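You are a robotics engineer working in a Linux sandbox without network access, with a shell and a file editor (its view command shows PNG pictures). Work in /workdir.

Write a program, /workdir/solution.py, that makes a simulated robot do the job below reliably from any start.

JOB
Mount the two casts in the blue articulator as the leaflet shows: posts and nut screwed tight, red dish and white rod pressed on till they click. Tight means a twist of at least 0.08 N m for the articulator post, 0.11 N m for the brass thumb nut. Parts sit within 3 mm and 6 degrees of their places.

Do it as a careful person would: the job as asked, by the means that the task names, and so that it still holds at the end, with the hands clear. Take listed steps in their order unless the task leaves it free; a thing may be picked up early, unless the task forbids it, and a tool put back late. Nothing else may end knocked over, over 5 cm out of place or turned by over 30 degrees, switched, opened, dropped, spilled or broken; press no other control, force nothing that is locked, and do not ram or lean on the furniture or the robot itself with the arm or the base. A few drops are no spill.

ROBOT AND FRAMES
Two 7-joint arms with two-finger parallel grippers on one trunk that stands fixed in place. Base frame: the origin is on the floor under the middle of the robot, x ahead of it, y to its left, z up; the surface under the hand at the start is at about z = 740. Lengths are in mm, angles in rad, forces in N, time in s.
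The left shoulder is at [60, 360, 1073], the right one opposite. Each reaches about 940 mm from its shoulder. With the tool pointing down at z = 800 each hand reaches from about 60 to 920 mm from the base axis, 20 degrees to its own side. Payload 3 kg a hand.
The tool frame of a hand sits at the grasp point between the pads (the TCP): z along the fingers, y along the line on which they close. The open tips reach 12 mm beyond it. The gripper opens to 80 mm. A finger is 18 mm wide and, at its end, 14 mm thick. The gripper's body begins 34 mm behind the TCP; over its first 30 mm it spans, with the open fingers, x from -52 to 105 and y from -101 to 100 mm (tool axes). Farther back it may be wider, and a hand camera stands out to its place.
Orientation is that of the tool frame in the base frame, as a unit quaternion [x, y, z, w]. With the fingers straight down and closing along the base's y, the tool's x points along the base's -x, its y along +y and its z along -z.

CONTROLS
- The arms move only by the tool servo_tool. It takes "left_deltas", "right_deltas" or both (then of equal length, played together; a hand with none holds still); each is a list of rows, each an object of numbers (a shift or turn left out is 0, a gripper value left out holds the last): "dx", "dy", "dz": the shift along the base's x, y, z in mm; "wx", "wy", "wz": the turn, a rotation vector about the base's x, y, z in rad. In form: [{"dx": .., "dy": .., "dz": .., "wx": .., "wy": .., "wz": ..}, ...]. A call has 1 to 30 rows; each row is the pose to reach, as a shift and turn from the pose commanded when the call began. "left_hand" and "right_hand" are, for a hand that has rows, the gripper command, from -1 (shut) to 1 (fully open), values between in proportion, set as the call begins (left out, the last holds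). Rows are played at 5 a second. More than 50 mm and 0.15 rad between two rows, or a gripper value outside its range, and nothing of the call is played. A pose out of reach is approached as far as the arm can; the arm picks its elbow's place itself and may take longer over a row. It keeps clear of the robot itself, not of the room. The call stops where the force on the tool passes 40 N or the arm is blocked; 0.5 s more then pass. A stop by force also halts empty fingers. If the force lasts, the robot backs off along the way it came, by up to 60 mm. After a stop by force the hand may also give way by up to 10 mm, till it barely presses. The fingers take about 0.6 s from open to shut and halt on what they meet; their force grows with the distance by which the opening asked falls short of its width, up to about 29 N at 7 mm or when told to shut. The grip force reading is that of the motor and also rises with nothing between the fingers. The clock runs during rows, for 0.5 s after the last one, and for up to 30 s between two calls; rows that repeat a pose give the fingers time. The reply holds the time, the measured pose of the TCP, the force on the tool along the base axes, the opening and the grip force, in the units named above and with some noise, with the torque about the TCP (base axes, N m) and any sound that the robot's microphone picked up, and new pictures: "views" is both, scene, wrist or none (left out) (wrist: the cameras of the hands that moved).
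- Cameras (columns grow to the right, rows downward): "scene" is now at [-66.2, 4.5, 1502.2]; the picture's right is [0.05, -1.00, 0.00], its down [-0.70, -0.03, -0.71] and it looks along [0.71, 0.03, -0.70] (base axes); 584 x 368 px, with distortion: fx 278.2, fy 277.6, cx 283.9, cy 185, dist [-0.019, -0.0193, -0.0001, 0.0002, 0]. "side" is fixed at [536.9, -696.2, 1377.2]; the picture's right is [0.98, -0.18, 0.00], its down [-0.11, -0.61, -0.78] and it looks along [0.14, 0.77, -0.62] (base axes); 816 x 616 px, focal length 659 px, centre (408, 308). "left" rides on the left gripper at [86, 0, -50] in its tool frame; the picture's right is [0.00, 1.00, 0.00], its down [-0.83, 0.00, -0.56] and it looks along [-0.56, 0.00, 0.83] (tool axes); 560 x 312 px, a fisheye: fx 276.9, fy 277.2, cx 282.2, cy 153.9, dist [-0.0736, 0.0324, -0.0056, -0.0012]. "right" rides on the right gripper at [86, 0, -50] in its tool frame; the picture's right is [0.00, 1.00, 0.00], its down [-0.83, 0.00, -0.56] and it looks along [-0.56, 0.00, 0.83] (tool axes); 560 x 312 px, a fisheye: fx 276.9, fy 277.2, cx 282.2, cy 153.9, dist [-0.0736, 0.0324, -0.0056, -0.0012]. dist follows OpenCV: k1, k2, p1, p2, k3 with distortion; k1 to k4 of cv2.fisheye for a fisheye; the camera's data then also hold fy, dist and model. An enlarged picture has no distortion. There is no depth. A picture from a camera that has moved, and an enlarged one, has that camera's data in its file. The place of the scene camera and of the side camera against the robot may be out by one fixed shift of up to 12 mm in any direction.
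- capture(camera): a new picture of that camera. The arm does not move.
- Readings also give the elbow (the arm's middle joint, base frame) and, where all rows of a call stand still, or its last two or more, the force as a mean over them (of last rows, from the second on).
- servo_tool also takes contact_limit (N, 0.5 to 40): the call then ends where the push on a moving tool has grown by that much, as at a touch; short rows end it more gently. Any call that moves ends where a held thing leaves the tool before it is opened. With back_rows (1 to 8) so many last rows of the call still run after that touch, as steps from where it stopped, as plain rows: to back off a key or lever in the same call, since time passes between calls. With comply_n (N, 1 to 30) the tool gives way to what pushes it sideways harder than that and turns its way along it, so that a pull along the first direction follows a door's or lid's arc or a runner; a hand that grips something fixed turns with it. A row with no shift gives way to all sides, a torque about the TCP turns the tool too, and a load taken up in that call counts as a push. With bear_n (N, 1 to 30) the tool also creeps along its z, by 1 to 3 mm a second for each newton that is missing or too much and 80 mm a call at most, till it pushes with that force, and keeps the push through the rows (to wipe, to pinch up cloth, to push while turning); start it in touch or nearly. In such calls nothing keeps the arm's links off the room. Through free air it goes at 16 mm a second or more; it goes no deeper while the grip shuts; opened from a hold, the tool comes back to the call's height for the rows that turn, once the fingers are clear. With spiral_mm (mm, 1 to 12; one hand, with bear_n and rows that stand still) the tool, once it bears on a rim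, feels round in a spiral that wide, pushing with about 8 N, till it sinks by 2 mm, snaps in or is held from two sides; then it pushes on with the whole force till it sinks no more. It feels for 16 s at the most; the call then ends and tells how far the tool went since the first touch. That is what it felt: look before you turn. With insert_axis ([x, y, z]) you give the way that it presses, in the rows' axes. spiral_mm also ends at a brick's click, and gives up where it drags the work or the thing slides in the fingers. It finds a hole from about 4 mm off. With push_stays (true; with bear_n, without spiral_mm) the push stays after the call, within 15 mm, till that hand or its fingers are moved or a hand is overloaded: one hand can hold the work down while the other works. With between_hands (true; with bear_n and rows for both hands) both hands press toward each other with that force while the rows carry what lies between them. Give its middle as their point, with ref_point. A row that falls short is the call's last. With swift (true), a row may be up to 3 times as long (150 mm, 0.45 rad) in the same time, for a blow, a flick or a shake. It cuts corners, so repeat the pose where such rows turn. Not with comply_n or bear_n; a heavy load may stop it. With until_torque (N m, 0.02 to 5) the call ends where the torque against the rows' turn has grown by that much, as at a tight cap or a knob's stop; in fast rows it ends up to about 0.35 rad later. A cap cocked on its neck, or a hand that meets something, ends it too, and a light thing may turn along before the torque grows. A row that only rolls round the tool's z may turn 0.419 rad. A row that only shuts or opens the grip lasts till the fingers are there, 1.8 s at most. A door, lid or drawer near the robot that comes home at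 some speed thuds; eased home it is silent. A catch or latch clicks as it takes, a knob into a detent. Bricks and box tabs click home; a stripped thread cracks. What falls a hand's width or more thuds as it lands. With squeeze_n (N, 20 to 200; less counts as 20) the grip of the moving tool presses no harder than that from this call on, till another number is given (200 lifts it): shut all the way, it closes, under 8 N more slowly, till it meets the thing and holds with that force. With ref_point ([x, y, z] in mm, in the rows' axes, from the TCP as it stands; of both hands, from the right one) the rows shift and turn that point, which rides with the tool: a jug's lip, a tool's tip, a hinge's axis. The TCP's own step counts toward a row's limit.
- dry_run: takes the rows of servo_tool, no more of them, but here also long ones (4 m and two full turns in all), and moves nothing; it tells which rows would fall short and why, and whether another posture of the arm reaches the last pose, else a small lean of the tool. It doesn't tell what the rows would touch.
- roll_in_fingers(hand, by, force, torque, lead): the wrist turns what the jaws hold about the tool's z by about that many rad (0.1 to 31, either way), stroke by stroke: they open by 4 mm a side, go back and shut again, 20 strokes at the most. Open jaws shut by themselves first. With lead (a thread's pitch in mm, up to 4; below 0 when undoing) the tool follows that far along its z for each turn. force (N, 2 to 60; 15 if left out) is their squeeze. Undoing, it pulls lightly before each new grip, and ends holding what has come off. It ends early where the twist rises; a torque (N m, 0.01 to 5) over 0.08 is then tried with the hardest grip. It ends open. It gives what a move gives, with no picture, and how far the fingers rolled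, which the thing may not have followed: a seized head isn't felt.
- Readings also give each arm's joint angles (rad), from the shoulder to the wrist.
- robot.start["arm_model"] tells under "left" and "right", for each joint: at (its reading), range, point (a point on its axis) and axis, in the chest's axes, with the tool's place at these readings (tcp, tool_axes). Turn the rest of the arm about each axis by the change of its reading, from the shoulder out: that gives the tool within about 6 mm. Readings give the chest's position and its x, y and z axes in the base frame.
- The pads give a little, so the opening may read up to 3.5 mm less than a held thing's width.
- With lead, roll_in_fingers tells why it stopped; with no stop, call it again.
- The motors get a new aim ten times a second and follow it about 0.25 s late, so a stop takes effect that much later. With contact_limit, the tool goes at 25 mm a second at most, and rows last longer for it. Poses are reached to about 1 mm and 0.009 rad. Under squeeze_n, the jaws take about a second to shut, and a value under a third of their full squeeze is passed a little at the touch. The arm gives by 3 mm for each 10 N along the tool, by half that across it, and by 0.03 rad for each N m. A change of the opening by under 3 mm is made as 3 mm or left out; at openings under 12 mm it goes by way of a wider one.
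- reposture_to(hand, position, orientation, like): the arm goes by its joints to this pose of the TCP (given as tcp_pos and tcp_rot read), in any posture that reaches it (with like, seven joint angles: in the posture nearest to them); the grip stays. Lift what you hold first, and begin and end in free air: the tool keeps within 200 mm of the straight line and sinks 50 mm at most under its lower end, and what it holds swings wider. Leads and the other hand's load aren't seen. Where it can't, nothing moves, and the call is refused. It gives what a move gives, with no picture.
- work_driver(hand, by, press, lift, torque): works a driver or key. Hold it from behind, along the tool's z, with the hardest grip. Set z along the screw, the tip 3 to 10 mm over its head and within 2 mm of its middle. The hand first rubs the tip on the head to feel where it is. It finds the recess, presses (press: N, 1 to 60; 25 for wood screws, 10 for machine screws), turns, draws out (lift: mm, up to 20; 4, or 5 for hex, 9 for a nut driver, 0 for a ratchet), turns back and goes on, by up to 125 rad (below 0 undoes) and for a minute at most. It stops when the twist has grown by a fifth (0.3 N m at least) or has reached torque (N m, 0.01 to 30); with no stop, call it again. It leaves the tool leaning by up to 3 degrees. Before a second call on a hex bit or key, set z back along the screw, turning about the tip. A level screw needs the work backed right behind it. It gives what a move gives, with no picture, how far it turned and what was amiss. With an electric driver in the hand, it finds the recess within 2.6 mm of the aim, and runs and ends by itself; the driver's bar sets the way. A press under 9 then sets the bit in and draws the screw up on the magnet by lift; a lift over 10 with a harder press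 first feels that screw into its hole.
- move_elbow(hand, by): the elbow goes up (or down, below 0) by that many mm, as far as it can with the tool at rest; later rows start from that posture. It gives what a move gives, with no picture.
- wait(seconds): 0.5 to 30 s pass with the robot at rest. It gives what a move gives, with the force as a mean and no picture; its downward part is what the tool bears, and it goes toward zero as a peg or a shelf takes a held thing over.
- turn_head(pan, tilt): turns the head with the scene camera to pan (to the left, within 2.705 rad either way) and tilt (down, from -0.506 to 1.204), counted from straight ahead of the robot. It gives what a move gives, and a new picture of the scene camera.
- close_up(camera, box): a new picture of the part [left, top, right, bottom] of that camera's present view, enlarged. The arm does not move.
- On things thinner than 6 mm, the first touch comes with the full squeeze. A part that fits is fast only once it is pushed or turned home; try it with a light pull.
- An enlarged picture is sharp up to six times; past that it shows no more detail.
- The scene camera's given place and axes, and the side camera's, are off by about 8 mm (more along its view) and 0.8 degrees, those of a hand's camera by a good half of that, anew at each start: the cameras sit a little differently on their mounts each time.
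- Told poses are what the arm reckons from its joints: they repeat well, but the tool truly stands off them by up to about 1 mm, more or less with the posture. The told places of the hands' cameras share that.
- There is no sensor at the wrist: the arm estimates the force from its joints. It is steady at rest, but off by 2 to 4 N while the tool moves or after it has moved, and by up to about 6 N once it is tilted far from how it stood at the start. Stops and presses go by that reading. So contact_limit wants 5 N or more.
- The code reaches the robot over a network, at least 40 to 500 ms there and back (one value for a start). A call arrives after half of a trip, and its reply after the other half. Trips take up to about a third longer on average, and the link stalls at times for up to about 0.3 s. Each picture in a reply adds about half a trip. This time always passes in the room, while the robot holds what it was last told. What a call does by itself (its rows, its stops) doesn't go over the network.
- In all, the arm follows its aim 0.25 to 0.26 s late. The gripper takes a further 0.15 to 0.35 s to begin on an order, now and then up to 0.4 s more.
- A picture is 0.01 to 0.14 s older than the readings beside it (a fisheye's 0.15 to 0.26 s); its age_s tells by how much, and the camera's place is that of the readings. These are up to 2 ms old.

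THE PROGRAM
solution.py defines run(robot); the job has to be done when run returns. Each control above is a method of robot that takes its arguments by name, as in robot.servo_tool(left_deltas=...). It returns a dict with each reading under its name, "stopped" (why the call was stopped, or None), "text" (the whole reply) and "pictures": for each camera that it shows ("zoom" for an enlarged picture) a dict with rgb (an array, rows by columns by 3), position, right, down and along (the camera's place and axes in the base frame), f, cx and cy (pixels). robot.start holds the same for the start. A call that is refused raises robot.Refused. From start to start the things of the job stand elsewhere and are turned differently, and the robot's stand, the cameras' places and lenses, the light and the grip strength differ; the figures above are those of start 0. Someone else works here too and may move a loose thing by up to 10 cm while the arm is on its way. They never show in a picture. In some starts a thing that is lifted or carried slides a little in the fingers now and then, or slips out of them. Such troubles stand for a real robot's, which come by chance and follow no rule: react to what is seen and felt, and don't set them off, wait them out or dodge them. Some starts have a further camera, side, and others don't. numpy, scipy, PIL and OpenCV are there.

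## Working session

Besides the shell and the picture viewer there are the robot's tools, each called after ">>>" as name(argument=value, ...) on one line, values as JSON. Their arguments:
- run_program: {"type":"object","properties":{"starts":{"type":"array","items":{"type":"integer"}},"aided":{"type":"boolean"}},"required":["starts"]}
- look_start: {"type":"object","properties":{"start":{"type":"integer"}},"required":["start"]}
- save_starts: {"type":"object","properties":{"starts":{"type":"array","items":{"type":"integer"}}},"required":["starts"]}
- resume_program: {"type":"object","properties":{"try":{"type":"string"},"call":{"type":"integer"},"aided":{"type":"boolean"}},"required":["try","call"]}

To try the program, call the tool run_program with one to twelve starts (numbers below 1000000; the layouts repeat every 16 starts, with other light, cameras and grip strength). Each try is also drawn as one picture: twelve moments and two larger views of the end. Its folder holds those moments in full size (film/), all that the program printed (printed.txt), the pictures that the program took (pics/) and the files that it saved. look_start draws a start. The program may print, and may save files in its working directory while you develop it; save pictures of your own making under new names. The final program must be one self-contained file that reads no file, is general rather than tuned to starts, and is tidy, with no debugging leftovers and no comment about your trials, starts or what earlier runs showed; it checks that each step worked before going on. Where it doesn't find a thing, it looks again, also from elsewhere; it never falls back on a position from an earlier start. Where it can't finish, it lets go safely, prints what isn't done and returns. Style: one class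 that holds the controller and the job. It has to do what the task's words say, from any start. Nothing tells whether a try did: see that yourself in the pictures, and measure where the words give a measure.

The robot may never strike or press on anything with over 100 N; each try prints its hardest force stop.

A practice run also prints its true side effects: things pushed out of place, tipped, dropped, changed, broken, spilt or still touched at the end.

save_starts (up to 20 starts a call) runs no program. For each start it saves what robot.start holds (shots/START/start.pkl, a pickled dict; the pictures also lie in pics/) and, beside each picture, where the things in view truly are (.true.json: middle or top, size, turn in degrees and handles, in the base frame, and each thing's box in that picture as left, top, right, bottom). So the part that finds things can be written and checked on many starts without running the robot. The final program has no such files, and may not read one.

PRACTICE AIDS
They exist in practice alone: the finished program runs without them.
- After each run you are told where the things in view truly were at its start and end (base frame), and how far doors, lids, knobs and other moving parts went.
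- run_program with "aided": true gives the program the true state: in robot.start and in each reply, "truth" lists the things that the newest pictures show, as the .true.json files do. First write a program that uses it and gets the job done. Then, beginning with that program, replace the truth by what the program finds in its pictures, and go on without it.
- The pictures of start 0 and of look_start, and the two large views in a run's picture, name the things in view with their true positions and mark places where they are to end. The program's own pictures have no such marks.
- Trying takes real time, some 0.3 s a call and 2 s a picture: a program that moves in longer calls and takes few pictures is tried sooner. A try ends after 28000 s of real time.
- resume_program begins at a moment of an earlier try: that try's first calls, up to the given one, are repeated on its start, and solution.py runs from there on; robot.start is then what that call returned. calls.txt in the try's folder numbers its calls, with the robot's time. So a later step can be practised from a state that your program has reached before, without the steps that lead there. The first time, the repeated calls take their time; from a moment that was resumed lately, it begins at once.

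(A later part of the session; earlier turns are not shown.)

```bash
cd /workdir && cat src/plan.py
```

```text
# ---------------------------------------------------------------- planning

STAND_OFF, HOVER, APART = 45.0, 10.0, 100.0
CORNERS = np.array([(i, j, k) for i in (0, 1) for j in (0, 1) for k in (0, 1)])
SLOPES = [pitch(half + slope) @ DOWN for half in (0, 180) for slope in (0, 10, -10, 22, -22, 35, -35, 46, -46, 57, -57, 68, -68, 80, -80, 90)]


def surroundings(things, clutter):
    """What a hand has to keep clear of: points on the things, and the boards that raise the ground."""
    clouds, boards = [clutter], []
    for thing in things:
        model = MODELS[thing.kind]
        points = model.coarse
        if thing.kind in BOARDS:
            boards.append((inv(thing.pose), model.high[:2]))
            points = points[(points[:, 2] > 9) | (np.abs(points[:, :2]) > model.high[:2] - 2).any(1)]
        clouds.append(carry(thing.pose, points))
    return Record(points=np.concatenate(clouds), boards=boards, hazards={})


def ground(world, points):
    height = np.full(np.shape(points)[:-1], TABLE)
    for into, half in world.boards:
        height = np.where((np.abs(carry(into, points)[..., :2]) < half).all(-1), TABLE + 8, height)
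    return height


def nearby(world, point, radius):
    near = np.linalg.norm((world.points - point)[:, :2], axis=1) < radius
    return Record(points=world.points[near], boards=world.boards, hazards=world.hazards)


def box_gaps(world, where, boxes, most=25.0):
    """How far each box at a pose is from the things, and how far from the ground."""
    corners = carry(where, boxes[:, CORNERS, np.arange(3)])
    over = (corners[..., 2] - ground(world, corners)).min(1)
    points = carry(inv(where), world.points[world.points[:, 2] > corners[..., 2].min() - most])
    points = points[((points > boxes.min((0, 1)) - most) & (points < boxes.max((0, 1)) + most)).all(1)]
    outside = np.maximum(np.maximum(boxes[:, :1] - points, points - boxes[:, 1:]), 0)
    return np.sqrt(np.einsum("bpi,bpi->bp", outside, outside).min(1, initial=most ** 2)), over


def wrist_gap(world, hand, tool):
    wrist = shoulder(hand) + posture(hand, tool)[0]
    if wrist[2] > TABLE + 260:
        return 100.0
    return np.linalg.norm(world.points - wrist, axis=1).min(initial=wrist[2] - TABLE) - 75


def clearance(world, hand, tool, opening, load=None):
    """The smallest gap round a hand and the part that it holds."""
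    gaps = [*box_gaps(world, tool, hand_boxes(opening)), [wrist_gap(world, hand, tool)]]
    if load:
        model = MODELS[load.kind]
        gaps += box_gaps(world, tool @ load.held, np.array([(model.low, model.high)]))
    return np.concatenate(gaps).min()


def hazard(world, hand, tool, opening):
    """The cost of how near a hand comes to things; infinite where it would touch."""
    case = (opening, *tool[:3].round(2).flat)
    if case not in world.hazards:
        gaps, over = box_gaps(world, tool, hand_boxes(opening), 12.0)
        touching = gaps.min() < 0.9 or over.min() < 1.2
        world.hazards[case] = np.inf if touching else (3 / gaps - 3 / 12).sum() + 8 / gaps[6:].min() - 8 / 12 + 1 / over.min()
    if np.isfinite(world.hazards[case]) and tilts(tool) > 20 and wrist_gap(world, hand, tool) < 5:
        return np.inf
    return world.hazards[case]


def grounded(world, tools):
    """Which tool poses have the hand in the ground."""
    corners = hand_boxes(12)[:, CORNERS[1::2], np.arange(3)].reshape(-1, 3)
    return (tools[..., 2, :3] @ corners.T).min(-1) + tools[..., 2, 3] < ground(world, tools[..., :3, 3]) - 8


def settled(kind, where, world):
    """A measured pose, set level on the ground where it nearly is, and never below it.
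    A round part is turned to have its y level."""
    model = MODELS[kind]
    middle, points = carry(where, model.middle), carry(where, model.coarse)
    flat = spin(heading(where) if PERIOD[kind] else 0)
    flat[:3, 3] = middle - carry(flat, model.middle)
    floor = float(ground(world, middle))
    if lean(where) < np.clip(150 / model.high[1], 4, 10) and abs(flat[2, 3] - floor) < 3 and kind != "guide pin":
        return raised(flat, floor - flat[2, 3])
    sunk = (ground(world, points) - points[:, 2]).max()
    where = raised(where, sunk if 0 < sunk < 3 else 0)
    return where @ spin(np.arctan2(where[2, 1], where[2, 0]) / DEG if PERIOD[kind] == 0 and lean(where) > 4 else 0)


def tilts(tools):
    return np.arccos(np.clip(-tools[..., 2, 2], -1, 1)) / DEG


def grasps(kind, where):
    """The ways to pinch a part that lies at a pose: the tool in the part's axes, the width and a cost."""
    found = []
    for one in GRIPS[kind]:
        for slope in SLOPES:
            tool = one.at @ slope
            up = where[2, :3] @ tool[:3, :3]
            if up[2] < -0.3 and abs(up[1]) < 0.75:
                ways = [up] + ([tool[2, :3], unit(up + tool[2, :3])] if 15 < lean(where) < 80 else [])
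                for shift in [np.zeros(3)] + [way * (lift, 0, lift) for way in ways for lift in (4, 7, 9, 10.3)]:
                    if abs(shift[0]) < 6.6:
                        shifted = tool.copy()
                        shifted[:3, 3] += tool[:3, :3] @ shift
                        found.append(Record(tool=shifted, width=one.width, cost=one.cost + 0.15 * norm(shift) + 4 * abs(up[1])))
    return found


def pinches(kind, grasp):
    """Whether the pads get a fair hold at a grasp, with no wider piece of the part in their way."""
    x, y, z = carry(inv(grasp.tool), MODELS[kind].skin).T
    inset, beyond = np.minimum(9 - np.abs(x), 12 - z)[z > -8], np.abs(y[z > -8]) - grasp.width / 2
    return (inset[np.abs(beyond) < 2] > 3.6).any() and not (inset[np.abs(beyond - 9) < 6.5] > 1).any()


def approaches(part, width):
    """Openings with which to go over a part, how far off its middle (the fingers then slide it over), and a cost."""
    ways = [(min(width + 16, 80), 0, 0), (width + 9, 0, 1)]
    if part.kind in ("bow", "dish", "nut", "black plate") and lean(part.pose) < 8:
        ways += [(width + 2 * abs(aside) + 11, aside, 2 + abs(aside) / 6) for aside in (-7, 7, -14, 14)]
    return [way for way in ways if way[0] <= 80]


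def apart(taker, grasp):
    """Whether a hand on a grasp keeps clear of the other hand, also as it lets go."""
    gaps = box_gaps(taker, grasp.tool, hand_boxes(grasp.width + 5), 14.0)[0]
    return gaps[:6].min() > 5 and gaps[6:].min() > 13


def plan_carry(part, goals, before, after, hands=tuple(SIDES), limit=40.0, near=None, taker=None):
    """The best hand, grasp and goal by which to carry a part from one world into another, or None.

    It prefers to begin near a given tool pose. A taker is the other hand, in the part's axes, that is to get the part.
    """
    options = grasps(part.kind, part.pose)
    if not options:
        return None
    tools = np.array([option.tool for option in options])
    picks, puts = part.pose @ tools, np.array(goals)[:, None] @ tools
    cost = np.array([option.cost for option in options]) + (tilts(picks) / 30) ** 2 + tilts(puts) / 10
    cost += (3 - np.einsum("gnij,nij->gn", puts[..., :3, :3], picks[:, :3, :3])) / 8
    cost[(tilts(puts) > (100 if taker else 75)) | grounded(before, picks) | grounded(after, puts)] = np.inf
    if near is not None:
        cost += 3 * (np.einsum("nij,ij->n", picks[:, :3, :3], near[:3, :3]) < 2.985)
    for tool in part.failed:
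        cost += 10 * (np.einsum("nij,ij->n", picks[:, :3, :3], tool[:3, :3]) > 2.8)
    cost = np.array([cost + strain(hand, picks) + strain(hand, puts) for hand in hands])
    before, after = nearby(before, part.pose[:3, 3], 300), nearby(after, goals[0][:3, 3], 300)
    best, at_pick = None, {}
    for h, g, n in zip(*np.unravel_index(np.argsort(cost, axis=None)[:20000], cost.shape)):
        if cost[h, g, n] > limit:
            break
        hand, width = hands[h], options[n].width
        if (h, n) not in at_pick:
            at_pick[h, n] = (np.inf, 0, 0)
            if not pinches(part.kind, options[n]) or taker and not apart(taker, options[n]):
                continue
            at_pick[h, n] = min((hazard(before, hand, picks[n] @ pose((0, aside, 0)), opening) + extra, opening, aside)
                                for opening, aside, extra in approaches(part, width))
        risk, opening, aside = at_pick[h, n]
        if cost[h, g, n] + 0.6 * risk > limit:
            continue
        risk += hazard(after, hand, puts[g, n], width + 9)
        if cost[h, g, n] + risk < (best.cost if best else limit):
            best = Record(part=part, hand=hand, grasp=options[n].tool, width=width, opening=opening, aside=aside,
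                          goal=goals[g], cost=cost[h, g, n] + risk)
            limit = cost[h, g, n] + 0.6 * risk
    return best


def alike(kind, goal):
    """The poses in which a part is in a goal just as well."""
    return [goal @ spin(turn) for turn in range(0, 360, PERIOD[kind] or 30)]


def plan_lift(part, world, hands=tuple(SIDES), near=None):
    """How a hand can get at a part at all, or None."""
    return plan_carry(part, [pose((0, 0, 200)) @ part.pose], world, surroundings([], np.zeros((0, 3))), hands, 35, near)


def shoves(part, world, table, area):
    """The (direction, length) pairs by which a part can slide freely, those that end with the most room first."""
    points = carry(part.pose, MODELS[part.kind].coarse)
    middle, bottom = points.mean(0), points[:, 2].min()
    low, tall = (cKDTree(np.r_[world.points[world.points[:, 2] > bottom + height], [middle + 999]]) for height in (2.5, 35))
    found = []
    for azimuth in range(0, 360, 20):
        way = spin(azimuth)[:3, 0]
        for length in range(10, 81, 10):
            gap = low.query(points + length * way, distance_upper_bound=40)[0].min()
            if gap < 2 or not table[cells_of(points + length * way, area, table)].all():
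                break
            end = middle + length * way
            found.append((min(gap, 30) + min(tall.query(end + 35 * UP)[0], 120) - 0.25 * length - 0.1 * abs(end[0] - 700), way, length))
    return [(way, length) for _, way, length in sorted(found, key=lambda one: -one[0]) if length in (20, 40, 60, 80)]


def plan_shove(part, before, after, table, area):
    """How the shut fingers can push a part, best to where it can be taken: a hand and its poses at both ends, or None."""
    points = carry(part.pose, MODELS[part.kind].coarse)
    middle = points.mean(0)
    before, after = nearby(before, middle, 330), nearby(after, middle, 330)
    turns = [spin(azimuth) @ pitch(-tilt) @ DOWN @ spin(roll) for tilt in (0, 15, 28, 42) for roll in range(0, 360, 30)
             for azimuth in range(-90, 91 if tilt else -89, 30)]
    tips = hand_boxes(0)[[0, 3]][:, CORNERS, np.arange(3)].reshape(-1, 3)
    plans = []
    for way, length in shoves(part, after, table, area):
        ahead, aside = ((points - middle) @ np.c_[way, np.cross(UP, way)]).T
        rear = middle + way * (ahead[np.abs(aside) < 16].min() - 4)
        for turn in turns:
            corners = carry(turn, tips)
            front = carry(turn, (0, 0, 12)) * (1, 1, 0)
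            front += way * ((corners[corners[:, 2] < corners[:, 2].min() + 20] - front) @ way).max()
            start = pose(np.r_[(rear - front)[:2], max(points[:, 2].min() + 2.5, middle[2] - 4) - corners[:, 2].min()]) @ turn
            path = [pose(way * along) @ start for along in np.linspace(0, length + 4, length // 10 + 1)]
            hand = min(SIDES, key=lambda side: strain(side, np.array(path)).max())
            if (strain(hand, np.array(path)).max() < 6 and hazard(before, hand, start, 0) < 12
                    and all(hazard(after, hand, tool, 0) < 12 for tool in path[1:])):
                plans.append(Record(hand=hand, start=start, end=path[-1]))
                if plan_lift(Record(kind=part.kind, pose=pose(way * length) @ part.pose, failed=[]), after):
                    return plans[-1]
                break
    return plans[0] if plans else None


def free_spots(room, area, world, kind, hands):
    """Some places within reach of the hands, the roomiest and handiest first, where a part can be set down."""
    space = cv2.distanceTransform(np.pad(room, 1).astype(np.uint8), cv2.DIST_L2, 3)[1:-1:6, 1:-1:6].ravel() * GRID
    places = level(np.argwhere(np.ones_like(room[::6, ::6]))[:, ::-1] * 6 * GRID + area[0], TABLE)
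    reach = np.array([np.linalg.norm((places - shoulder(hand))[:, :2], axis=1) for hand in hands])
    space[reach.min(0) > 770] = 0
    roomy = space > min((MODELS[kind].high - MODELS[kind].low).max() / 2 + 10, 0.8 * space.max())
    places, space, reach = places[roomy], space[roomy], reach[:, roomy]
    places[:, 2] = ground(world, places)
    tall = thinned(world.points[world.points[:, 2] > TABLE + 45], 15)
    elbow_room = np.linalg.norm(places[:, None, :2] - tall[:, :2], axis=2).min(1, initial=130)
    merit = elbow_room + 2 * np.minimum(space, 70) - 0.4 * np.abs(reach.min(0) - 650) - 0.15 * np.maximum(reach.max(0) - 760, 0)
    spots = []
    for place in places[np.argsort(-merit)]:
        if len(spots) < 6 and all(norm(place - other) > 70 for other in spots):
            spots.append(place)
    return spots


def resting(kind, spot, turn):
    """The pose in which a part, turned so, touches the ground with its middle over a spot."""
    model = MODELS[kind]
    return pose(spot - (*carry(turn, model.middle)[:2], carry(turn, model.coarse)[:, 2].min())) @ turn


def plan_rest(load, tool, world, spots, places):
    """The best pose in which to put a held part down: in one of some places, or else on a free spot,
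    upright, as it lay, or as it hangs with the tool straight down."""
    model = MODELS[load.kind]
    ways = [pose(turn=way[:3, :3]) for way in (np.eye(4), load.origin, DOWN @ load.held)]
    rests = [resting(load.kind, spot, spin(yaw) @ way) for spot in spots for way in ways for yaw in range(0, 360, 30)]

    def cost(rest, askew):
        there = rest @ inv(load.held)
        crowded = box_gaps(world, raised(rest, 4), np.array([(model.low, model.high)]))[0][0] < 1.5
        tried = any(norm(rest[:3, 3] - other[:3, 3]) < 60 for other in load.tried)
        return (strain(load.hand, there) + min(hazard(world, load.hand, there, load.width + 10), 60 + 3 * tilts(there))
                + tilts(there) / 10 + askew / 5 + 20 * crowded + 40 * tried + norm(there[:3, 3] - tool[:3, 3]) / 100)

    costs = [cost(rest, 2 * abs(lean(rest) - 90) if load.kind == "guide pin" else lean(rest)) for rest in rests]
    costs += [cost(place, lean(place) - 25) for place in places]
    return (rests + places)[np.argmin(costs)]


def plan_relay(part, seat, before, after, later, spots):
    """The best carry to a free spot from which the part can later be brought to its seat, or None.

    A slender part that lies may also be laid down again. Another may be set down aslant, to tip onto its underside.
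    """
    kind, best = part.kind, None
    toppled = bool(lean(part.pose) > 45)
    tilts_at_rest = [0] * (kind != "guide pin") + [90] * (toppled and kind in SLENDER or kind == "guide pin")
    axis = unit(np.cross(part.pose[2, :3], UP))
    slants = (0,) if kind in SLENDER or not toppled else (0, 18, 33) if MODELS[kind].high[2] > 20 else (0, 25, 45)
    for spot in spots:
        for tilt in tilts_at_rest:
            for yaw in range(0, 360 if tilt else PERIOD[kind] or 1, 45):
                there = Record(kind=kind, pose=resting(kind, spot, spin(yaw) @ pitch(tilt)), failed=[])
                goals = [resting(kind, spot, turn @ pose(turn=axis * slant * DEG))
                         for turn in alike(kind, spin(yaw) @ pitch(tilt)) for slant in slants]
                limit = best.total if best else 50.0
                first = plan_carry(part, goals, before, after, limit=limit - 2)
                second = first and plan_carry(there, alike(kind, seat), later, later, limit=limit - first.cost)
                if second:
                    best, first.total, first.goals, first.rest = first, first.cost + second.cost, goals, there.pose
        if best and best.total < 25:
            break
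    return best


def plan_handover(part, goals, before, after, hands=tuple(SIDES), near=None):
    """How one hand can lift a toppled part and hold it out, for the other to take it to a goal, or None."""
    best, middle = None, np.r_[goals[0][:2, 3], TABLE]
    at_goal = nearby(after, middle, 300)
    for giver in hands:
        taker, takes = OTHER[giver], {}
        for grasp in sorted(grasps(part.kind, goals[0]), key=lambda one: one.cost + tilts(one.tool) / 10):
            way = (grasp.width, *np.rint(grasp.tool[:3, 1:3] * (1, 3)).flat)
            if way not in takes and len(takes) < 14 and tilts(grasp.tool) < 50 and pinches(part.kind, grasp):
                costs = [strain(taker, goal @ grasp.tool) for goal in goals]
                costs = [cost + hazard(at_goal, taker, goal @ grasp.tool, grasp.width + 9) if cost < 20 else np.inf
                         for cost, goal in zip(costs, goals)]
                if min(costs) < 25:
                    takes[way] = Record(part=part, hand=taker, grasp=grasp.tool, width=grasp.width, aside=0,
                                        opening=min(grasp.width + 14, 80), goal=goals[np.argmin(costs)],
                                        cost=grasp.cost + tilts(grasp.tool) / 10 + min(costs))
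        turns = [spin(azimuth * SIDES[taker]) @ pitch(-tilt) @ DOWN @ spin(roll)
                 for azimuth in (-90, -60) for tilt in (90, 65, 40) for roll in range(0, 360, 45)]
        for shift in ((0, -170, 190), (0, 170, 190), (0, -170, 260), (0, 170, 260), (0, 0, 310)):
            world = nearby(after, middle + shift, 400)
            tools = [tool for tool in pose(middle + shift) @ np.array(turns) if strain(taker, tool) < 3
                     and np.isfinite(strain(taker, tool @ pose((0, 0, -APART)))) and clearance(world, taker, tool, 80) > 18]
            for then in takes.values() if tools else ():
                other = surroundings([], np.r_[hand_cloud(then.grasp, then.opening), hand_cloud(then.grasp, then.width)])
                extra = then.cost + shift[2] / 40
                plan = plan_carry(part, [tool @ inv(then.grasp) for tool in tools], before, after, (giver,),
                                  (best.cost if best else 65) - extra, near, other)
                if plan and clearance(world, giver, plan.goal @ plan.grasp, 80, Record(kind=part.kind, held=inv(plan.grasp))) > 15:
                    best, plan.cost, plan.then = plan, plan.cost + extra, then
    return best


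def seats(frame):
    """Where every part belongs on a frame at this pose."""
    places = {"frame": frame}
    for one in STEPS:
        places[one.name] = places[one.base] @ one.place
    return places


def upright_tool(hand, point, roll=0.0):
    """The tool straight down at a point, rolled so far from the middle of its range."""
    tool = pose(point) @ DOWN
    return pose(point) @ spin(roll - posture(hand, tool)[2]) @ DOWN


SCREW_GRIP = {"post": (75.0, 21.0), "nut": (15.0, 27.2)}


def plan_screwing(kind, seat, world):
    """The cost of turning a part full circle on its seat from straight above, and the better hand for it."""
    height, width = SCREW_GRIP[kind]
    point = seat[:3, 3] + height * UP
    world = nearby(world, point, 160)
    gap = min(box_gaps(world, pose(point) @ spin(turn) @ DOWN, hand_boxes(width + 10)[6:])[0].min() for turn in range(0, 360, 10))
    return min((float(strain(hand, upright_tool(hand, point))) + 12 / (gap + 0.5), hand) for hand in SIDES)


def plan_pull(frame, world, room, area):
    """How far to draw the frame toward its front, within a mask of an area, so that the hands can screw the parts on."""
    costs = {}
    for distance in range(0, 140, 10):
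        moved = frame @ pose((-distance, 0, 0))
        outline = carry(moved, MODELS["frame"].coarse)
        if distance and not room[cells_of(outline[outline[:, 2] < TABLE + 8], area, room)].all():
            break
        places = seats(moved)
        turning = [plan_screwing(one.kind, places[one.name], world)[0] for one in STEPS if one.twist]
        costs[distance] = np.minimum(turning, 1000).sum() + distance / 40 + 2 * (distance > 0)
    return min(costs, key=costs.get)


def parking(hand):
    return pose((620, 520 * SIDES[hand], TABLE + 270)) @ DOWN


def vantage(point, distance, azimuth, slope):
    """A tool pose whose camera looks at a point, heading by azimuth and so many degrees off the vertical."""
    turn = spin(azimuth) @ pitch(15 - 0.9 * slope) @ DOWN
    eye = point + distance * (spin(azimuth) @ pitch(-slope))[:3, 2]
    return pose(eye - carry(turn, CAMERA[:3, 3])) @ turn


def plan_look(hand, part, radius, earlier, neighbours, slope, world, scenery, load):
    """A free tool pose near its neighbours from which a part is seen well, and otherwise than in the earlier views."""
    model = MODELS[part.kind]
    point = carry(part.pose, model.middle)
    cases = [(max(1.5 * radius, 180) + farther, azimuth, off) for farther in (0, 50, 110, 180)
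             for azimuth in range(0, 360, 20) for off in (8, 22, 36, 50)]
    tools = np.array([vantage(point, *case) for case in cases])
    eyes = (tools @ CAMERA)[:, :3, 3]
    cost = strain(hand, tools) + np.array([distance / 60 + abs(off - slope) / 20 for distance, _, off in cases])
    for tool in neighbours:
        cost += np.linalg.norm(tools[:, :3, 3] - tool[:3, 3], axis=1) / 500
        cost += np.sqrt(np.maximum(3 - np.einsum("nij,ij->n", tools[:, :3, :3], tool[:3, :3]), 0)) / 2
    for view in earlier:
        apart = np.arccos(np.clip(unit(eyes - point) @ unit(view.eye - point), -1, 1)) / DEG
        cost += np.maximum(50 - apart, 0) / 5
    samples = carry(part.pose, model.coarse[::len(model.coarse) // 60 + 1])
    scenery = [(m, inv(p)) for m, p in scenery if norm(carry(p, m.middle) - point) < m.radius + 150 and p[2, 3] + m.high[2] > point[2]]
    world, best = nearby(world, point, 520), (np.inf, None)
    for n in np.argsort(cost):
        if cost[n] >= best[0]:
            break
        hidden = np.zeros(len(samples), bool)
        for other, into in scenery + ([(MODELS[load.kind], inv(tools[n] @ load.held))] if load else []):
            hidden |= shadowed(other, carry(into, samples), carry(into, eyes[n]))
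        if cost[n] + 8 * hidden.mean() < best[0] and clearance(world, hand, tools[n], 80, load) > 22:
            best = (cost[n] + 8 * hidden.mean(), tools[n])
    return best[1]


def low_route(world, hand, start, goal, load):
    """Waypoints that carry a load as low as they can, rather round things than over them; None if there are none."""
    direct = np.array([start] + stations(hand, start, goal, 20))
    share = np.linspace(0, 1, len(direct))
    way = (goal - start)[:3, 3] * (1, 1, 0)
    span = max(norm(way), 100 * norm(rotvec(goal @ inv(start))))
    world = nearby(world, start[:3, 3] + way / 2, norm(way) / 2 + 380)
    ends = [clearance(world, hand, tool, load.width, load) for tool in (start, goal)]
    margins = np.clip(np.minimum(ends[0] + 0.25 * span * share, ends[1] + 0.25 * span * (1 - share)) - 1, 8, 15)
    best = (np.inf, None)
    for bulge in (0, 0.15, -0.15, 0.3, -0.3, 0.45, -0.45):
        path = direct.copy()
        path[:, :3, 3] += np.outer(np.sin(np.pi * share), np.cross(UP, way) * bulge)
        path[1:-1, 2, 3] = direct[:, 2, 3].min()
        for tool, margin in zip(path, margins):
            while tool[2, 3] < TABLE + 400 and clearance(world, hand, tool, load.width, load) < margin:
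                tool[2, 3] += 8
        heights = path[:, 2, 3].copy()
        heights[1:-1] = ndimage.maximum_filter1d(heights, 3)[1:-1]
        path[:, 2, 3] = np.minimum(np.maximum.accumulate(heights), np.maximum.accumulate(heights[::-1])[::-1])
        toward_edge = np.maximum(direct[:, 0, 3].min() - path[:, 0, 3], 0)
        cost = path[:, 2, 3].mean() + 0.12 * norm(way) * abs(bulge) + 1.5 * toward_edge.mean() + strain(hand, path).max()
        best = min(best, (cost, list(path) + [goal]), key=lambda one: one[0])
    return best[1]


def route(world, hand, start, goal, opening, load=None):
    """Waypoints from start to goal that keep a hand and its load clear: straight, or up and over."""
    def gap(a, b):
        local = nearby(world, (a[:3, 3] + b[:3, 3]) / 2, norm(a[:3, 3] - b[:3, 3]) / 2 + 300)
        return min(clearance(local, hand, tool, opening, load) for tool in stations(hand, a, b, 20))

    low = load and low_route(world, hand, start, goal, load)
    if low:
        return low
    if gap(start, goal) > 18:
        return [goal]
    for height in np.arange(max(start[2, 3], goal[2, 3]), TABLE + 400, 20):
        high = [pose((0, 0, height - tool[2, 3])) @ tool for tool in (start, goal)]
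        high = [tool if np.isfinite(strain(hand, tool)) else within_reach(hand, tool) for tool in high]
        if gap(*high) > 18:
            break
    return high + [goal]
```

```bash
cd /workdir && sed -n 1,420p src/job.py
```

```text
# ---------------------------------------------------------------- the controller and the job

ROW_KEYS = ("dx", "dy", "dz", "wx", "wy", "wz")
SURVEY_ORDER = ("bow", "orange plate", "bite record", "dish", "lower cast", "upper cast", "black plate", "nut",
                "post", "post", "guide pin", "rod", "cast board")
SEEN = 0.24
ATTEMPTS = 12


class Setback(Exception):
    """Something went otherwise than planned, and the step has to be begun anew."""


def thing(kind, where):
    return Record(kind=kind, pose=where, step=None, failed=[], passed=0, lost=False)


def headroom(kind):
    return 55 if kind == "guide pin" else 32


class Mounting:
    """Drives the two arms through the leaflet's steps."""

    def __init__(self, robot):
        self.robot = robot
        self.state = dict(robot.start)
        self.fisheyes = {hand: robot.capture(camera=hand)["pictures"][hand] for hand in SIDES}
        self.lenses = {name: Record(mount=np.eye(4), gain=np.ones(3)) for name in (*SIDES, "scene")}
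        self.at_work = set()
        self.load = None
        self.things = []
        self.mounted = {}
        self.fast = set()
        self.clicked = self.frame_is_near = False
        self.setbacks = Counter()
        self.clutter = np.zeros((0, 3))
        self.area = self.wood = None
        self.assembly_views = {hand: [] for hand in SIDES}

    # ------------------------------------------------------------ what is known

    @property
    def frame(self):
        return self.mounted["frame"]

    def others(self, *left_out):
        left_out += (self.load.part,) if self.load else ()
        return [one for one in self.things if not one.lost and not any(one is other for other in left_out)]

    def world(self, *left_out):
        return surroundings(self.others(*left_out), self.clutter)

    def load_of(self, hand):
        return self.load if self.load and self.load.hand == hand else None

    def load_pose(self):
        return self.tool(self.load.hand) @ self.load.held

    def scenery(self, *left_out):
        return [(MODELS[one.kind], one.pose) for one in self.others(*left_out)]

    def loose(self, kind=None):
        return [one for one in self.things if not one.step and one.kind in GRIPS and kind in (None, one.kind)]

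    def seat(self, one):
        """Where a step's part belongs, going by the part that it goes on. One that settles by itself
        is drawn halfway toward the frame's line, so that the stack stays straight."""
        nominal = seats(self.frame.pose)[one.base]
        off = inv(nominal) @ self.mounted[one.base].pose
        share = 0.5 if one.depth < 6 else 1.0
        return nominal @ pose((*share * off[:2, 3], 0)) @ spin(share * heading(off)) @ one.place

    def shift(self, part, where):
        """Gives a mounted part a new pose, and takes along all that is on it."""
        moved, part.pose = where @ inv(part.pose), where
        for name, other in self.mounted.items():
            if name != "frame" and STEP_NAMED[name].base == part.step:
                self.shift(other, moved @ other.pose)

    def unmount(self, one):
        """Takes a step for undone, and all that build on it."""
        self.mounted.pop(one.name).step = None
        self.fast.discard(one.name)
        for other in STEPS:
            if other.base == one.name and other.name in self.mounted:
                self.mounted[other.name].lost = True
                self.unmount(other)

    def undone(self):
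        return [one for one in STEPS if one.name not in (self.fast if one.twist or one.click else self.mounted)]

    # ------------------------------------------------------------ moving

    def note(self, reply):
        self.state.update(reply)
        self.clicked |= any(line.startswith("heard") and "snap" in line for line in reply["text"].splitlines())
        return reply

    def tool(self, hand):
        return pose(self.state[hand + "_tcp_pos"], Rotation.from_quat(self.state[hand + "_tcp_rot"]).as_matrix())

    def opening(self, hand):
        return self.state[hand + "_gripper_width"]

    def play(self, hand, poses, **options):
        """Sends the tool through the poses. Returns why it stopped early, or None."""
        base = self.tool(hand)
        for first in range(0, len(poses), 30):
            chunk = poses[first:first + 30]
            rows = [dict(zip(ROW_KEYS, map(float, np.r_[p[:3, 3] - base[:3, 3], rotvec(p @ inv(base))]))) for p in chunk]
            stopped = self.note(self.robot.servo_tool(**{hand + "_deltas": rows}, **options))["stopped"]
            if stopped:
                break
            base = chunk[-1]
        if self.load_of(hand) and (self.opening(hand) < self.load.width - 2.5 or "left the tool" in (stopped or "")):
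            self.catch_up()
        return stopped

    def catch_up(self):
        """The held part has slipped: gives it up for lost, or finds how it hangs in the fingers now."""
        load, part = self.load, self.load.part
        part.pose, self.load = self.load_pose(), None
        self.play(load.hand, [self.tool(load.hand)] * 6)
        if self.opening(load.hand) < 3:
            part.lost = True
            raise Setback(f"the {part.kind} slipped out of the fingers")
        self.load, load.width = load, self.opening(load.hand)
        self.weigh_up()
        raise Setback(f"the {part.kind} slid in the fingers")

    def glide(self, hand, *goals, pace=35, **options):
        poses = [self.tool(hand)]
        for goal in goals:
            leg = stations(hand, poses[-1], goal, pace)
            poses += leg[:-1] + [goal] * (2 if len(leg) > 2 else 1)
        return self.play(hand, poses[1:] + poses[-1:] * (len(leg) <= 2), **options)

    def miss(self, hand, goal):
        """How far the tool is off a pose, counting a degree as a millimetre."""
        tool = self.tool(hand)
        return max(norm(tool[:3, 3] - goal[:3, 3]), norm(rotvec(tool @ inv(goal))) / DEG)

    def travel(self, hand, goal, opening=None, alone=True):
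        """Moves through free air, by a way that keeps clear of all known things. Alone, it parks the other hand first."""
        other, world, load = OTHER[hand], self.world(), self.load_of(hand)
        if other in self.at_work and alone:
            self.park(other)
        if other in self.at_work:
            held = [carry(self.load_pose(), MODELS[self.load.kind].coarse)] if self.load_of(other) else []
            world.points = np.concatenate([world.points, hand_cloud(self.tool(other), self.opening(other)), *held])
        self.at_work.add(hand)
        joints = self.state[hand + "_joint angles"]
        if max(abs(joints[0]), abs(joints[2])) > 1.8:
            self.untangle(hand)
        options = {} if opening is None else {hand + "_hand": float(opening / 40 - 1)}
        stops = route(world, hand, self.tool(hand), goal, max(self.opening(hand), opening or 0), load)
        stopped = self.glide(hand, *stops, pace=25 if load else 38, **options)
        if not stopped and self.miss(hand, goal) > 2:
            stopped = self.glide(hand, goal)
        if stopped or self.miss(hand, goal) > 4:
            self.untangle(hand)
            raise Setback(f"the {hand} arm didn't get there ({stopped or 'out of reach'})")

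    def untangle(self, hand):
        """Rises, and takes an easy posture there."""
        tool = self.tool(hand)
        self.glide(hand, raised(tool, max(TABLE + 300 - tool[2, 3], 0)))
        self.reposture(hand, within_reach(hand, pose((max(tool[0, 3], 620), tool[1, 3], TABLE + 330)) @ DOWN))

    def reposture(self, hand, tool):
        turn = Rotation.from_matrix(tool[:3, :3]).as_quat()
        self.note(self.robot.reposture_to(hand=hand, position=tool[:3, 3].tolist(), orientation=turn.tolist(), like=EASY_JOINTS))

    def park(self, hand):
        self.travel(hand, parking(hand), alone=False)
        self.at_work.discard(hand)

    def creep(self, hand, goal, limit=7.0):
        """Moves straight and ever more slowly to a pose, and stops at a touch. Returns how far it stayed short."""
        start = self.tool(hand)
        length = norm(goal[:3, 3] - start[:3, 3])
        left = [0.0, 0.0]
        while left[0] < length:
            left.insert(0, left[0] + np.clip(0.25 * left[0], 1.3, 5))
        turn = rotvec(start @ inv(goal))
        way = [nudge(goal, np.r_[start[:3, 3] - goal[:3, 3], turn] * rest / max(length, 1e-3)) for rest in left[1:]]
        self.play(hand, way, contact_limit=limit)
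        return float((goal[:3, 3] - self.tool(hand)[:3, 3]) @ unit(goal[:3, 3] - start[:3, 3]))

    def set_fingers(self, hand, width):
        self.play(hand, [self.tool(hand)], **{hand + "_hand": float(np.clip(width / 40 - 1, -1, 1))})

    # ------------------------------------------------------------ looking

    def shoot(self, hand, point, radius):
        """An enlarged picture of what lies within a radius of a point."""
        lens = self.lenses[hand]
        local = carry(inv(self.tool(hand) @ CAMERA @ lens.mount), point)
        half = np.clip(radius * norm(local) / local[2] ** 2, 0.17, 0.75)
        box = fisheye_box(self.fisheyes[hand], local[:2] / local[2], half)
        view = make_view(self.robot.close_up(camera=hand, box=box)["pictures"]["zoom"], lens, self.opening(hand))
        view.carried = [(MODELS[self.load.kind], self.load_pose())] if self.load else []
        return view

    def look(self, hand, part, radius, earlier=(), toward=None, slope=30):
        """Takes a picture of a part from a free place that sees it well, and otherwise than the earlier views."""
        here = self.tool(hand)
        tool = plan_look(hand, part, radius, earlier, [here, here if toward is None else toward], slope,
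                         self.world(), self.scenery(part), self.load)
        if tool is None:
            raise Setback(f"found no place to look at the {part.kind} from")
        self.travel(hand, tool)
        return self.shoot(hand, carry(part.pose, MODELS[part.kind].middle), radius)

    def nearer_hand(self, part):
        return min(SIDES, key=lambda hand: norm(part.pose[:3, 3] - shoulder(hand)) - 60 * (hand in self.at_work))

    def find_frame(self):
        """The frame's rough place, from the head's camera."""
        area = np.array([(300, -700), (1200, 700)])
        for pan, tilt in ((0, 0.78), (0.5, 0.78), (-0.5, 0.78), (0, 1.0)):
            height, width = self.note(self.robot.turn_head(pan=pan, tilt=tilt))["pictures"]["scene"]["rgb"].shape[:2]
            box = [int(v) for v in (0.25 * width, 0.25 * height, 0.75 * width, 0.75 * height)]
            view = make_view(self.robot.close_up(camera="scene", box=box)["pictures"]["zoom"], self.lenses["scene"])
            found = find("frame", [view], area, [])
            if found and found.score > 0.15:
                return found.pose
        raise Setback("the blue frame isn't in sight")

    def sweep(self, hand, middle):
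        """Pictures from above of one side of the table."""
        views = []
        for aside in (420, 290, 160, 30):
            point = np.array([middle[0] - 50, middle[1] + aside * SIDES[hand], TABLE])
            self.travel(hand, within_reach(hand, vantage(point, 340, 0, 10)))
            views.append(self.shoot(hand, point, 225))
        return views

    def survey(self):
        """Finds the frame, calibrates the hand cameras on it, and finds the other things."""
        for hand in SIDES:
            self.reposture(hand, parking(hand))
        where = self.find_frame()
        views = []
        for hand in SIDES:
            fingers = []
            for width in (30, 80):
                self.set_fingers(hand, width)
                fingers.append(self.shoot(hand, self.tool(hand)[:3, 3], width / 2 + 18))
            self.lenses[hand].gain = white_balance(fingers[-1])
            above = self.sweep(hand, where[:3, 3])
            found = find("frame", above, square(where[:3, 3], 150), [])
            if not found or found.score < 0.1:
                raise Setback("the blue frame isn't where it seemed to be")
            around = []
            for azimuth, slope in ((25, 35), (-35, 50), (-70, 20), (-130, 25)):
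                point = found.pose[:3, 3] + 15 * UP
                self.travel(hand, within_reach(hand, vantage(point, 300, azimuth * SIDES[hand], slope)))
                around.append(self.shoot(hand, point, 135))
            where, score = calibrate(self.lenses[hand], found.pose, around + above[2:], fingers)
            if score < 0.35:
                raise Setback(f"the {hand} camera couldn't be calibrated")
            views += above + around[:2]
        self.take_stock(where, views)

    def take_stock(self, frame, views):
        self.things = [thing("frame", pose((*frame[:2, 3], TABLE)) @ spin(heading(frame)))]
        self.things[0].step, self.mounted["frame"] = "frame", self.things[0]
        self.area = np.array([frame[:2, 3] - (300, 600), frame[:2, 3] + (260, 600)])
        for kind in SURVEY_ORDER:
            found = find_any_way(kind, views, self.area + [(20, 80), (-60, -80)], self.scenery())
            if kind not in BOARDS or found.score > 0.2:
                self.things.append(thing(kind, found.pose if found.score else frame))
                self.things[-1].lost = kind not in BOARDS and found.score < SEEN
        pin = self.loose("guide pin")[0]
        if not pin.lost and lean(pin.pose) < 10:
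            starts = [pose((*pin.pose[:2, 3], TABLE + 8)) @ spin(yaw) @ inv(pose(PIN_HOLDER)) for yaw in range(0, 360, 6)]
            self.things.append(thing("parts board", best_fit("parts board", starts, views, self.scenery()).pose))
        self.wood, covered = bare_table(views, self.area)
        covered &= ~footprints(self.others(), self.area, covered.shape, 12)
        self.clutter = clutter_points(views, covered, self.area, frame[0, 3] + 125)
        self.wood |= footprints(self.others(), self.area, covered.shape, 10)
        world = self.world()
        for part in self.loose():
            part.pose = settled(part.kind, part.pose, world)

    def spot(self, part, views, area):
        """The best fit of a part in an area, however it lies: on the table or on the articulator."""
        scenery = self.scenery(part)
        fits = [find_any_way(part.kind, views, area, scenery, (0, 8), 0.42)]
        around = square(self.frame.pose[:3, 3], 105)
        around = np.array([np.maximum(area[0], around[0]), np.minimum(area[1], around[1])])
        if part is not self.frame and likeliest(fits).score < 0.42 and (around[1] - around[0]).min() > 40:
            top = max(one.pose[2, 3] + MODELS[one.kind].high[2] for one in self.mounted.values() if one.kind not in SLENDER)
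            fits.append(find_any_way(part.kind, views, around, scenery, np.arange(14, top - TABLE + 6, 8), 0.42))
        return likeliest(fits)

    def measure(self, part, views):
        """Fits a loose part anew to views of its place. It has to be there in the last of them, too."""
        scenery, model = self.scenery(part), MODELS[part.kind]
        area = square(carry(part.pose, model.middle), model.radius + 20)
        best = likeliest([judged(part.kind, part.pose, views, scenery, (6, 4, 2.5, 1.5), leeway_of(5, 4, 8, 10)),
                          find(part.kind, views, area, scenery)])
        if best.score < 0.33:
            best = likeliest([best, self.spot(part, views, area)])
        last = judged(part.kind, best.pose, views[-1:], scenery, (1.5,), leeway_of(1, 1, 1, 1))
        if best.score < SEEN or last.score < 0.55 * best.score:
            part.lost = True
            raise Setback(f"the {part.kind} isn't where it was")
        part.pose = settled(part.kind, best.pose, self.world(part))

    def inspect(self, part):
        """Measures a loose part anew from close by."""
        hand, views = self.nearer_hand(part), []
        for _ in range(3):
            views.append(self.look(hand, part, MODELS[part.kind].radius + 45, views))
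        self.notice_moves(self.shoot(hand, carry(part.pose, MODELS[part.kind].middle), 200))
        self.measure(part, views)

    def notice_moves(self, view):
        """Looks for any loose part whose place a view shows empty."""
        for part in self.loose():
            before, shown = part.pose, next(tints(MODELS[part.kind], part.pose, view, self.scenery(part)))
            if len(shown) > 70 and shown.mean() < 0.07:
                self.search(part)
                if norm(part.pose[:3, 3] - before[:3, 3]) > 10:
                    raise Setback(f"the {part.kind} has been moved")

    def search(self, part):
        """Looks for a part that isn't where it was: first around that place, then all over the table."""
        part.lost = True
        middle = carry(part.pose, MODELS[part.kind].middle)
        around = thing("dish", pose((*middle[:2], TABLE + 25)))
        hand, views = self.nearer_hand(around), []
        for _ in range(3):
            views.append(self.look(hand, around, 190, views, slope=15))
        found = self.spot(part, views, square(middle, 210))
        if found.score < SEEN:
            for hand in SIDES:
                views += self.sweep(hand, self.area.mean(0))
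            for _ in range(3):
                views.append(self.look(self.nearer_hand(self.frame), self.frame, 130, views[11:], slope=50))
            found = likeliest([found, self.spot(part, views, self.area)])
        if found.score < SEEN - 0.06:
            raise Setback(f"the {part.kind} isn't in sight")
        part.pose, part.lost = settled(part.kind, found.pose, self.world()), False

    def follow_frame(self, views):
        """Fits the frame anew and takes all that is on it along. Returns how far it moved, or None if it isn't there."""
        scenery = self.scenery(self.frame)
        found = judged("frame", self.frame.pose, views, scenery, (8, 4, 2, 1.5), leeway_of(8, 0.7, 0.1, 5))
        if found.score < SEEN - 0.04:
            return None
        ends = [(-70, 0, 0), (70, 0, 0)]
        before = carry(self.frame.pose, ends)
        self.shift(self.frame, pose(found.pose[:3, 3]) @ spin(heading(found.pose)))
        return np.linalg.norm(carry(self.frame.pose, ends) - before, axis=1).max()

    def refit(self, part, views):
        """Fits a mounted part anew, close to where it was. Says whether it was seen there."""
        found = judged(part.kind, part.pose, views, self.scenery(part), (3, 2, 1.5, 1), leeway_of(1.5, 0.7, 0.5, 2))
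        if found.score > 0.15:
            self.shift(part, found.pose)
        return found.score > 0.15

    def view_assembly(self, hand, part, views=(), count=2):
        """Fresh views of a mounted part, to which the frame is fitted."""
        views = list(views)
        while len(views) < count:
            views.append(self.look(hand, part, 110, views, slope=45))
        if self.follow_frame(views) is None:
            if count < 4:
                return self.view_assembly(hand, self.frame, views, 4)
            self.find_frame_again()
        self.assembly_views[hand] = views
        return views

    def find_frame_again(self):
        before = self.frame.pose
        try:
            self.search(self.frame)
        finally:
            found, self.frame.pose, self.frame.lost = self.frame.pose, before, False
        self.shift(self.frame, found)
        self.frame_is_near = "red dish" in self.mounted
        raise Setback("the frame has moved")

    # ------------------------------------------------------------ handling

    def reach_for(self, plan, planner):
        """Looks at a plan's part from close by, and has it planned again for that hand. Ends over the part."""
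        part, hand, model = plan.part, plan.hand, MODELS[plan.part.kind]
        views = []
        for _ in range(3):
            over = part.pose @ plan.grasp @ pose((0, plan.aside, -STAND_OFF))
            if not views:
                views.append(self.look(hand, part, model.radius + 35, [Record(eye=(over @ CAMERA)[:3, 3])], over))
                self.notice_moves(self.shoot(hand, carry(part.pose, model.middle), 200))
            self.travel(hand, over, plan.opening)
            views.append(self.shoot(hand, carry(part.pose, model.middle), model.radius + 20))
            self.measure(part, views)
            plan = planner(hand, self.tool(hand))
            if not plan:
                raise Setback("found no way to take it")
            if self.miss(hand, part.pose @ plan.grasp @ pose((0, plan.aside, -STAND_OFF))) < 9:
                return plan
        raise Setback(f"couldn't make out how the {part.kind} lies")

    def take(self, plan):
        """From over a part: goes down, pinches it and checks the grip."""
        hand, part = plan.hand, plan.part
        tool = part.pose @ plan.grasp @ pose((0, plan.aside, 0))
        self.glide(hand, tool @ pose((0, 0, -STAND_OFF)), **{hand + "_hand": float(plan.opening / 40 - 1)})
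        short = self.creep(hand, tool)
        if short < 3.5:
            if self.state["stopped"]:
                self.glide(hand, self.tool(hand) @ pose((0, 0, -1)))
            elif self.miss(hand, tool) > 0.6:
                self.glide(hand, tool)
```

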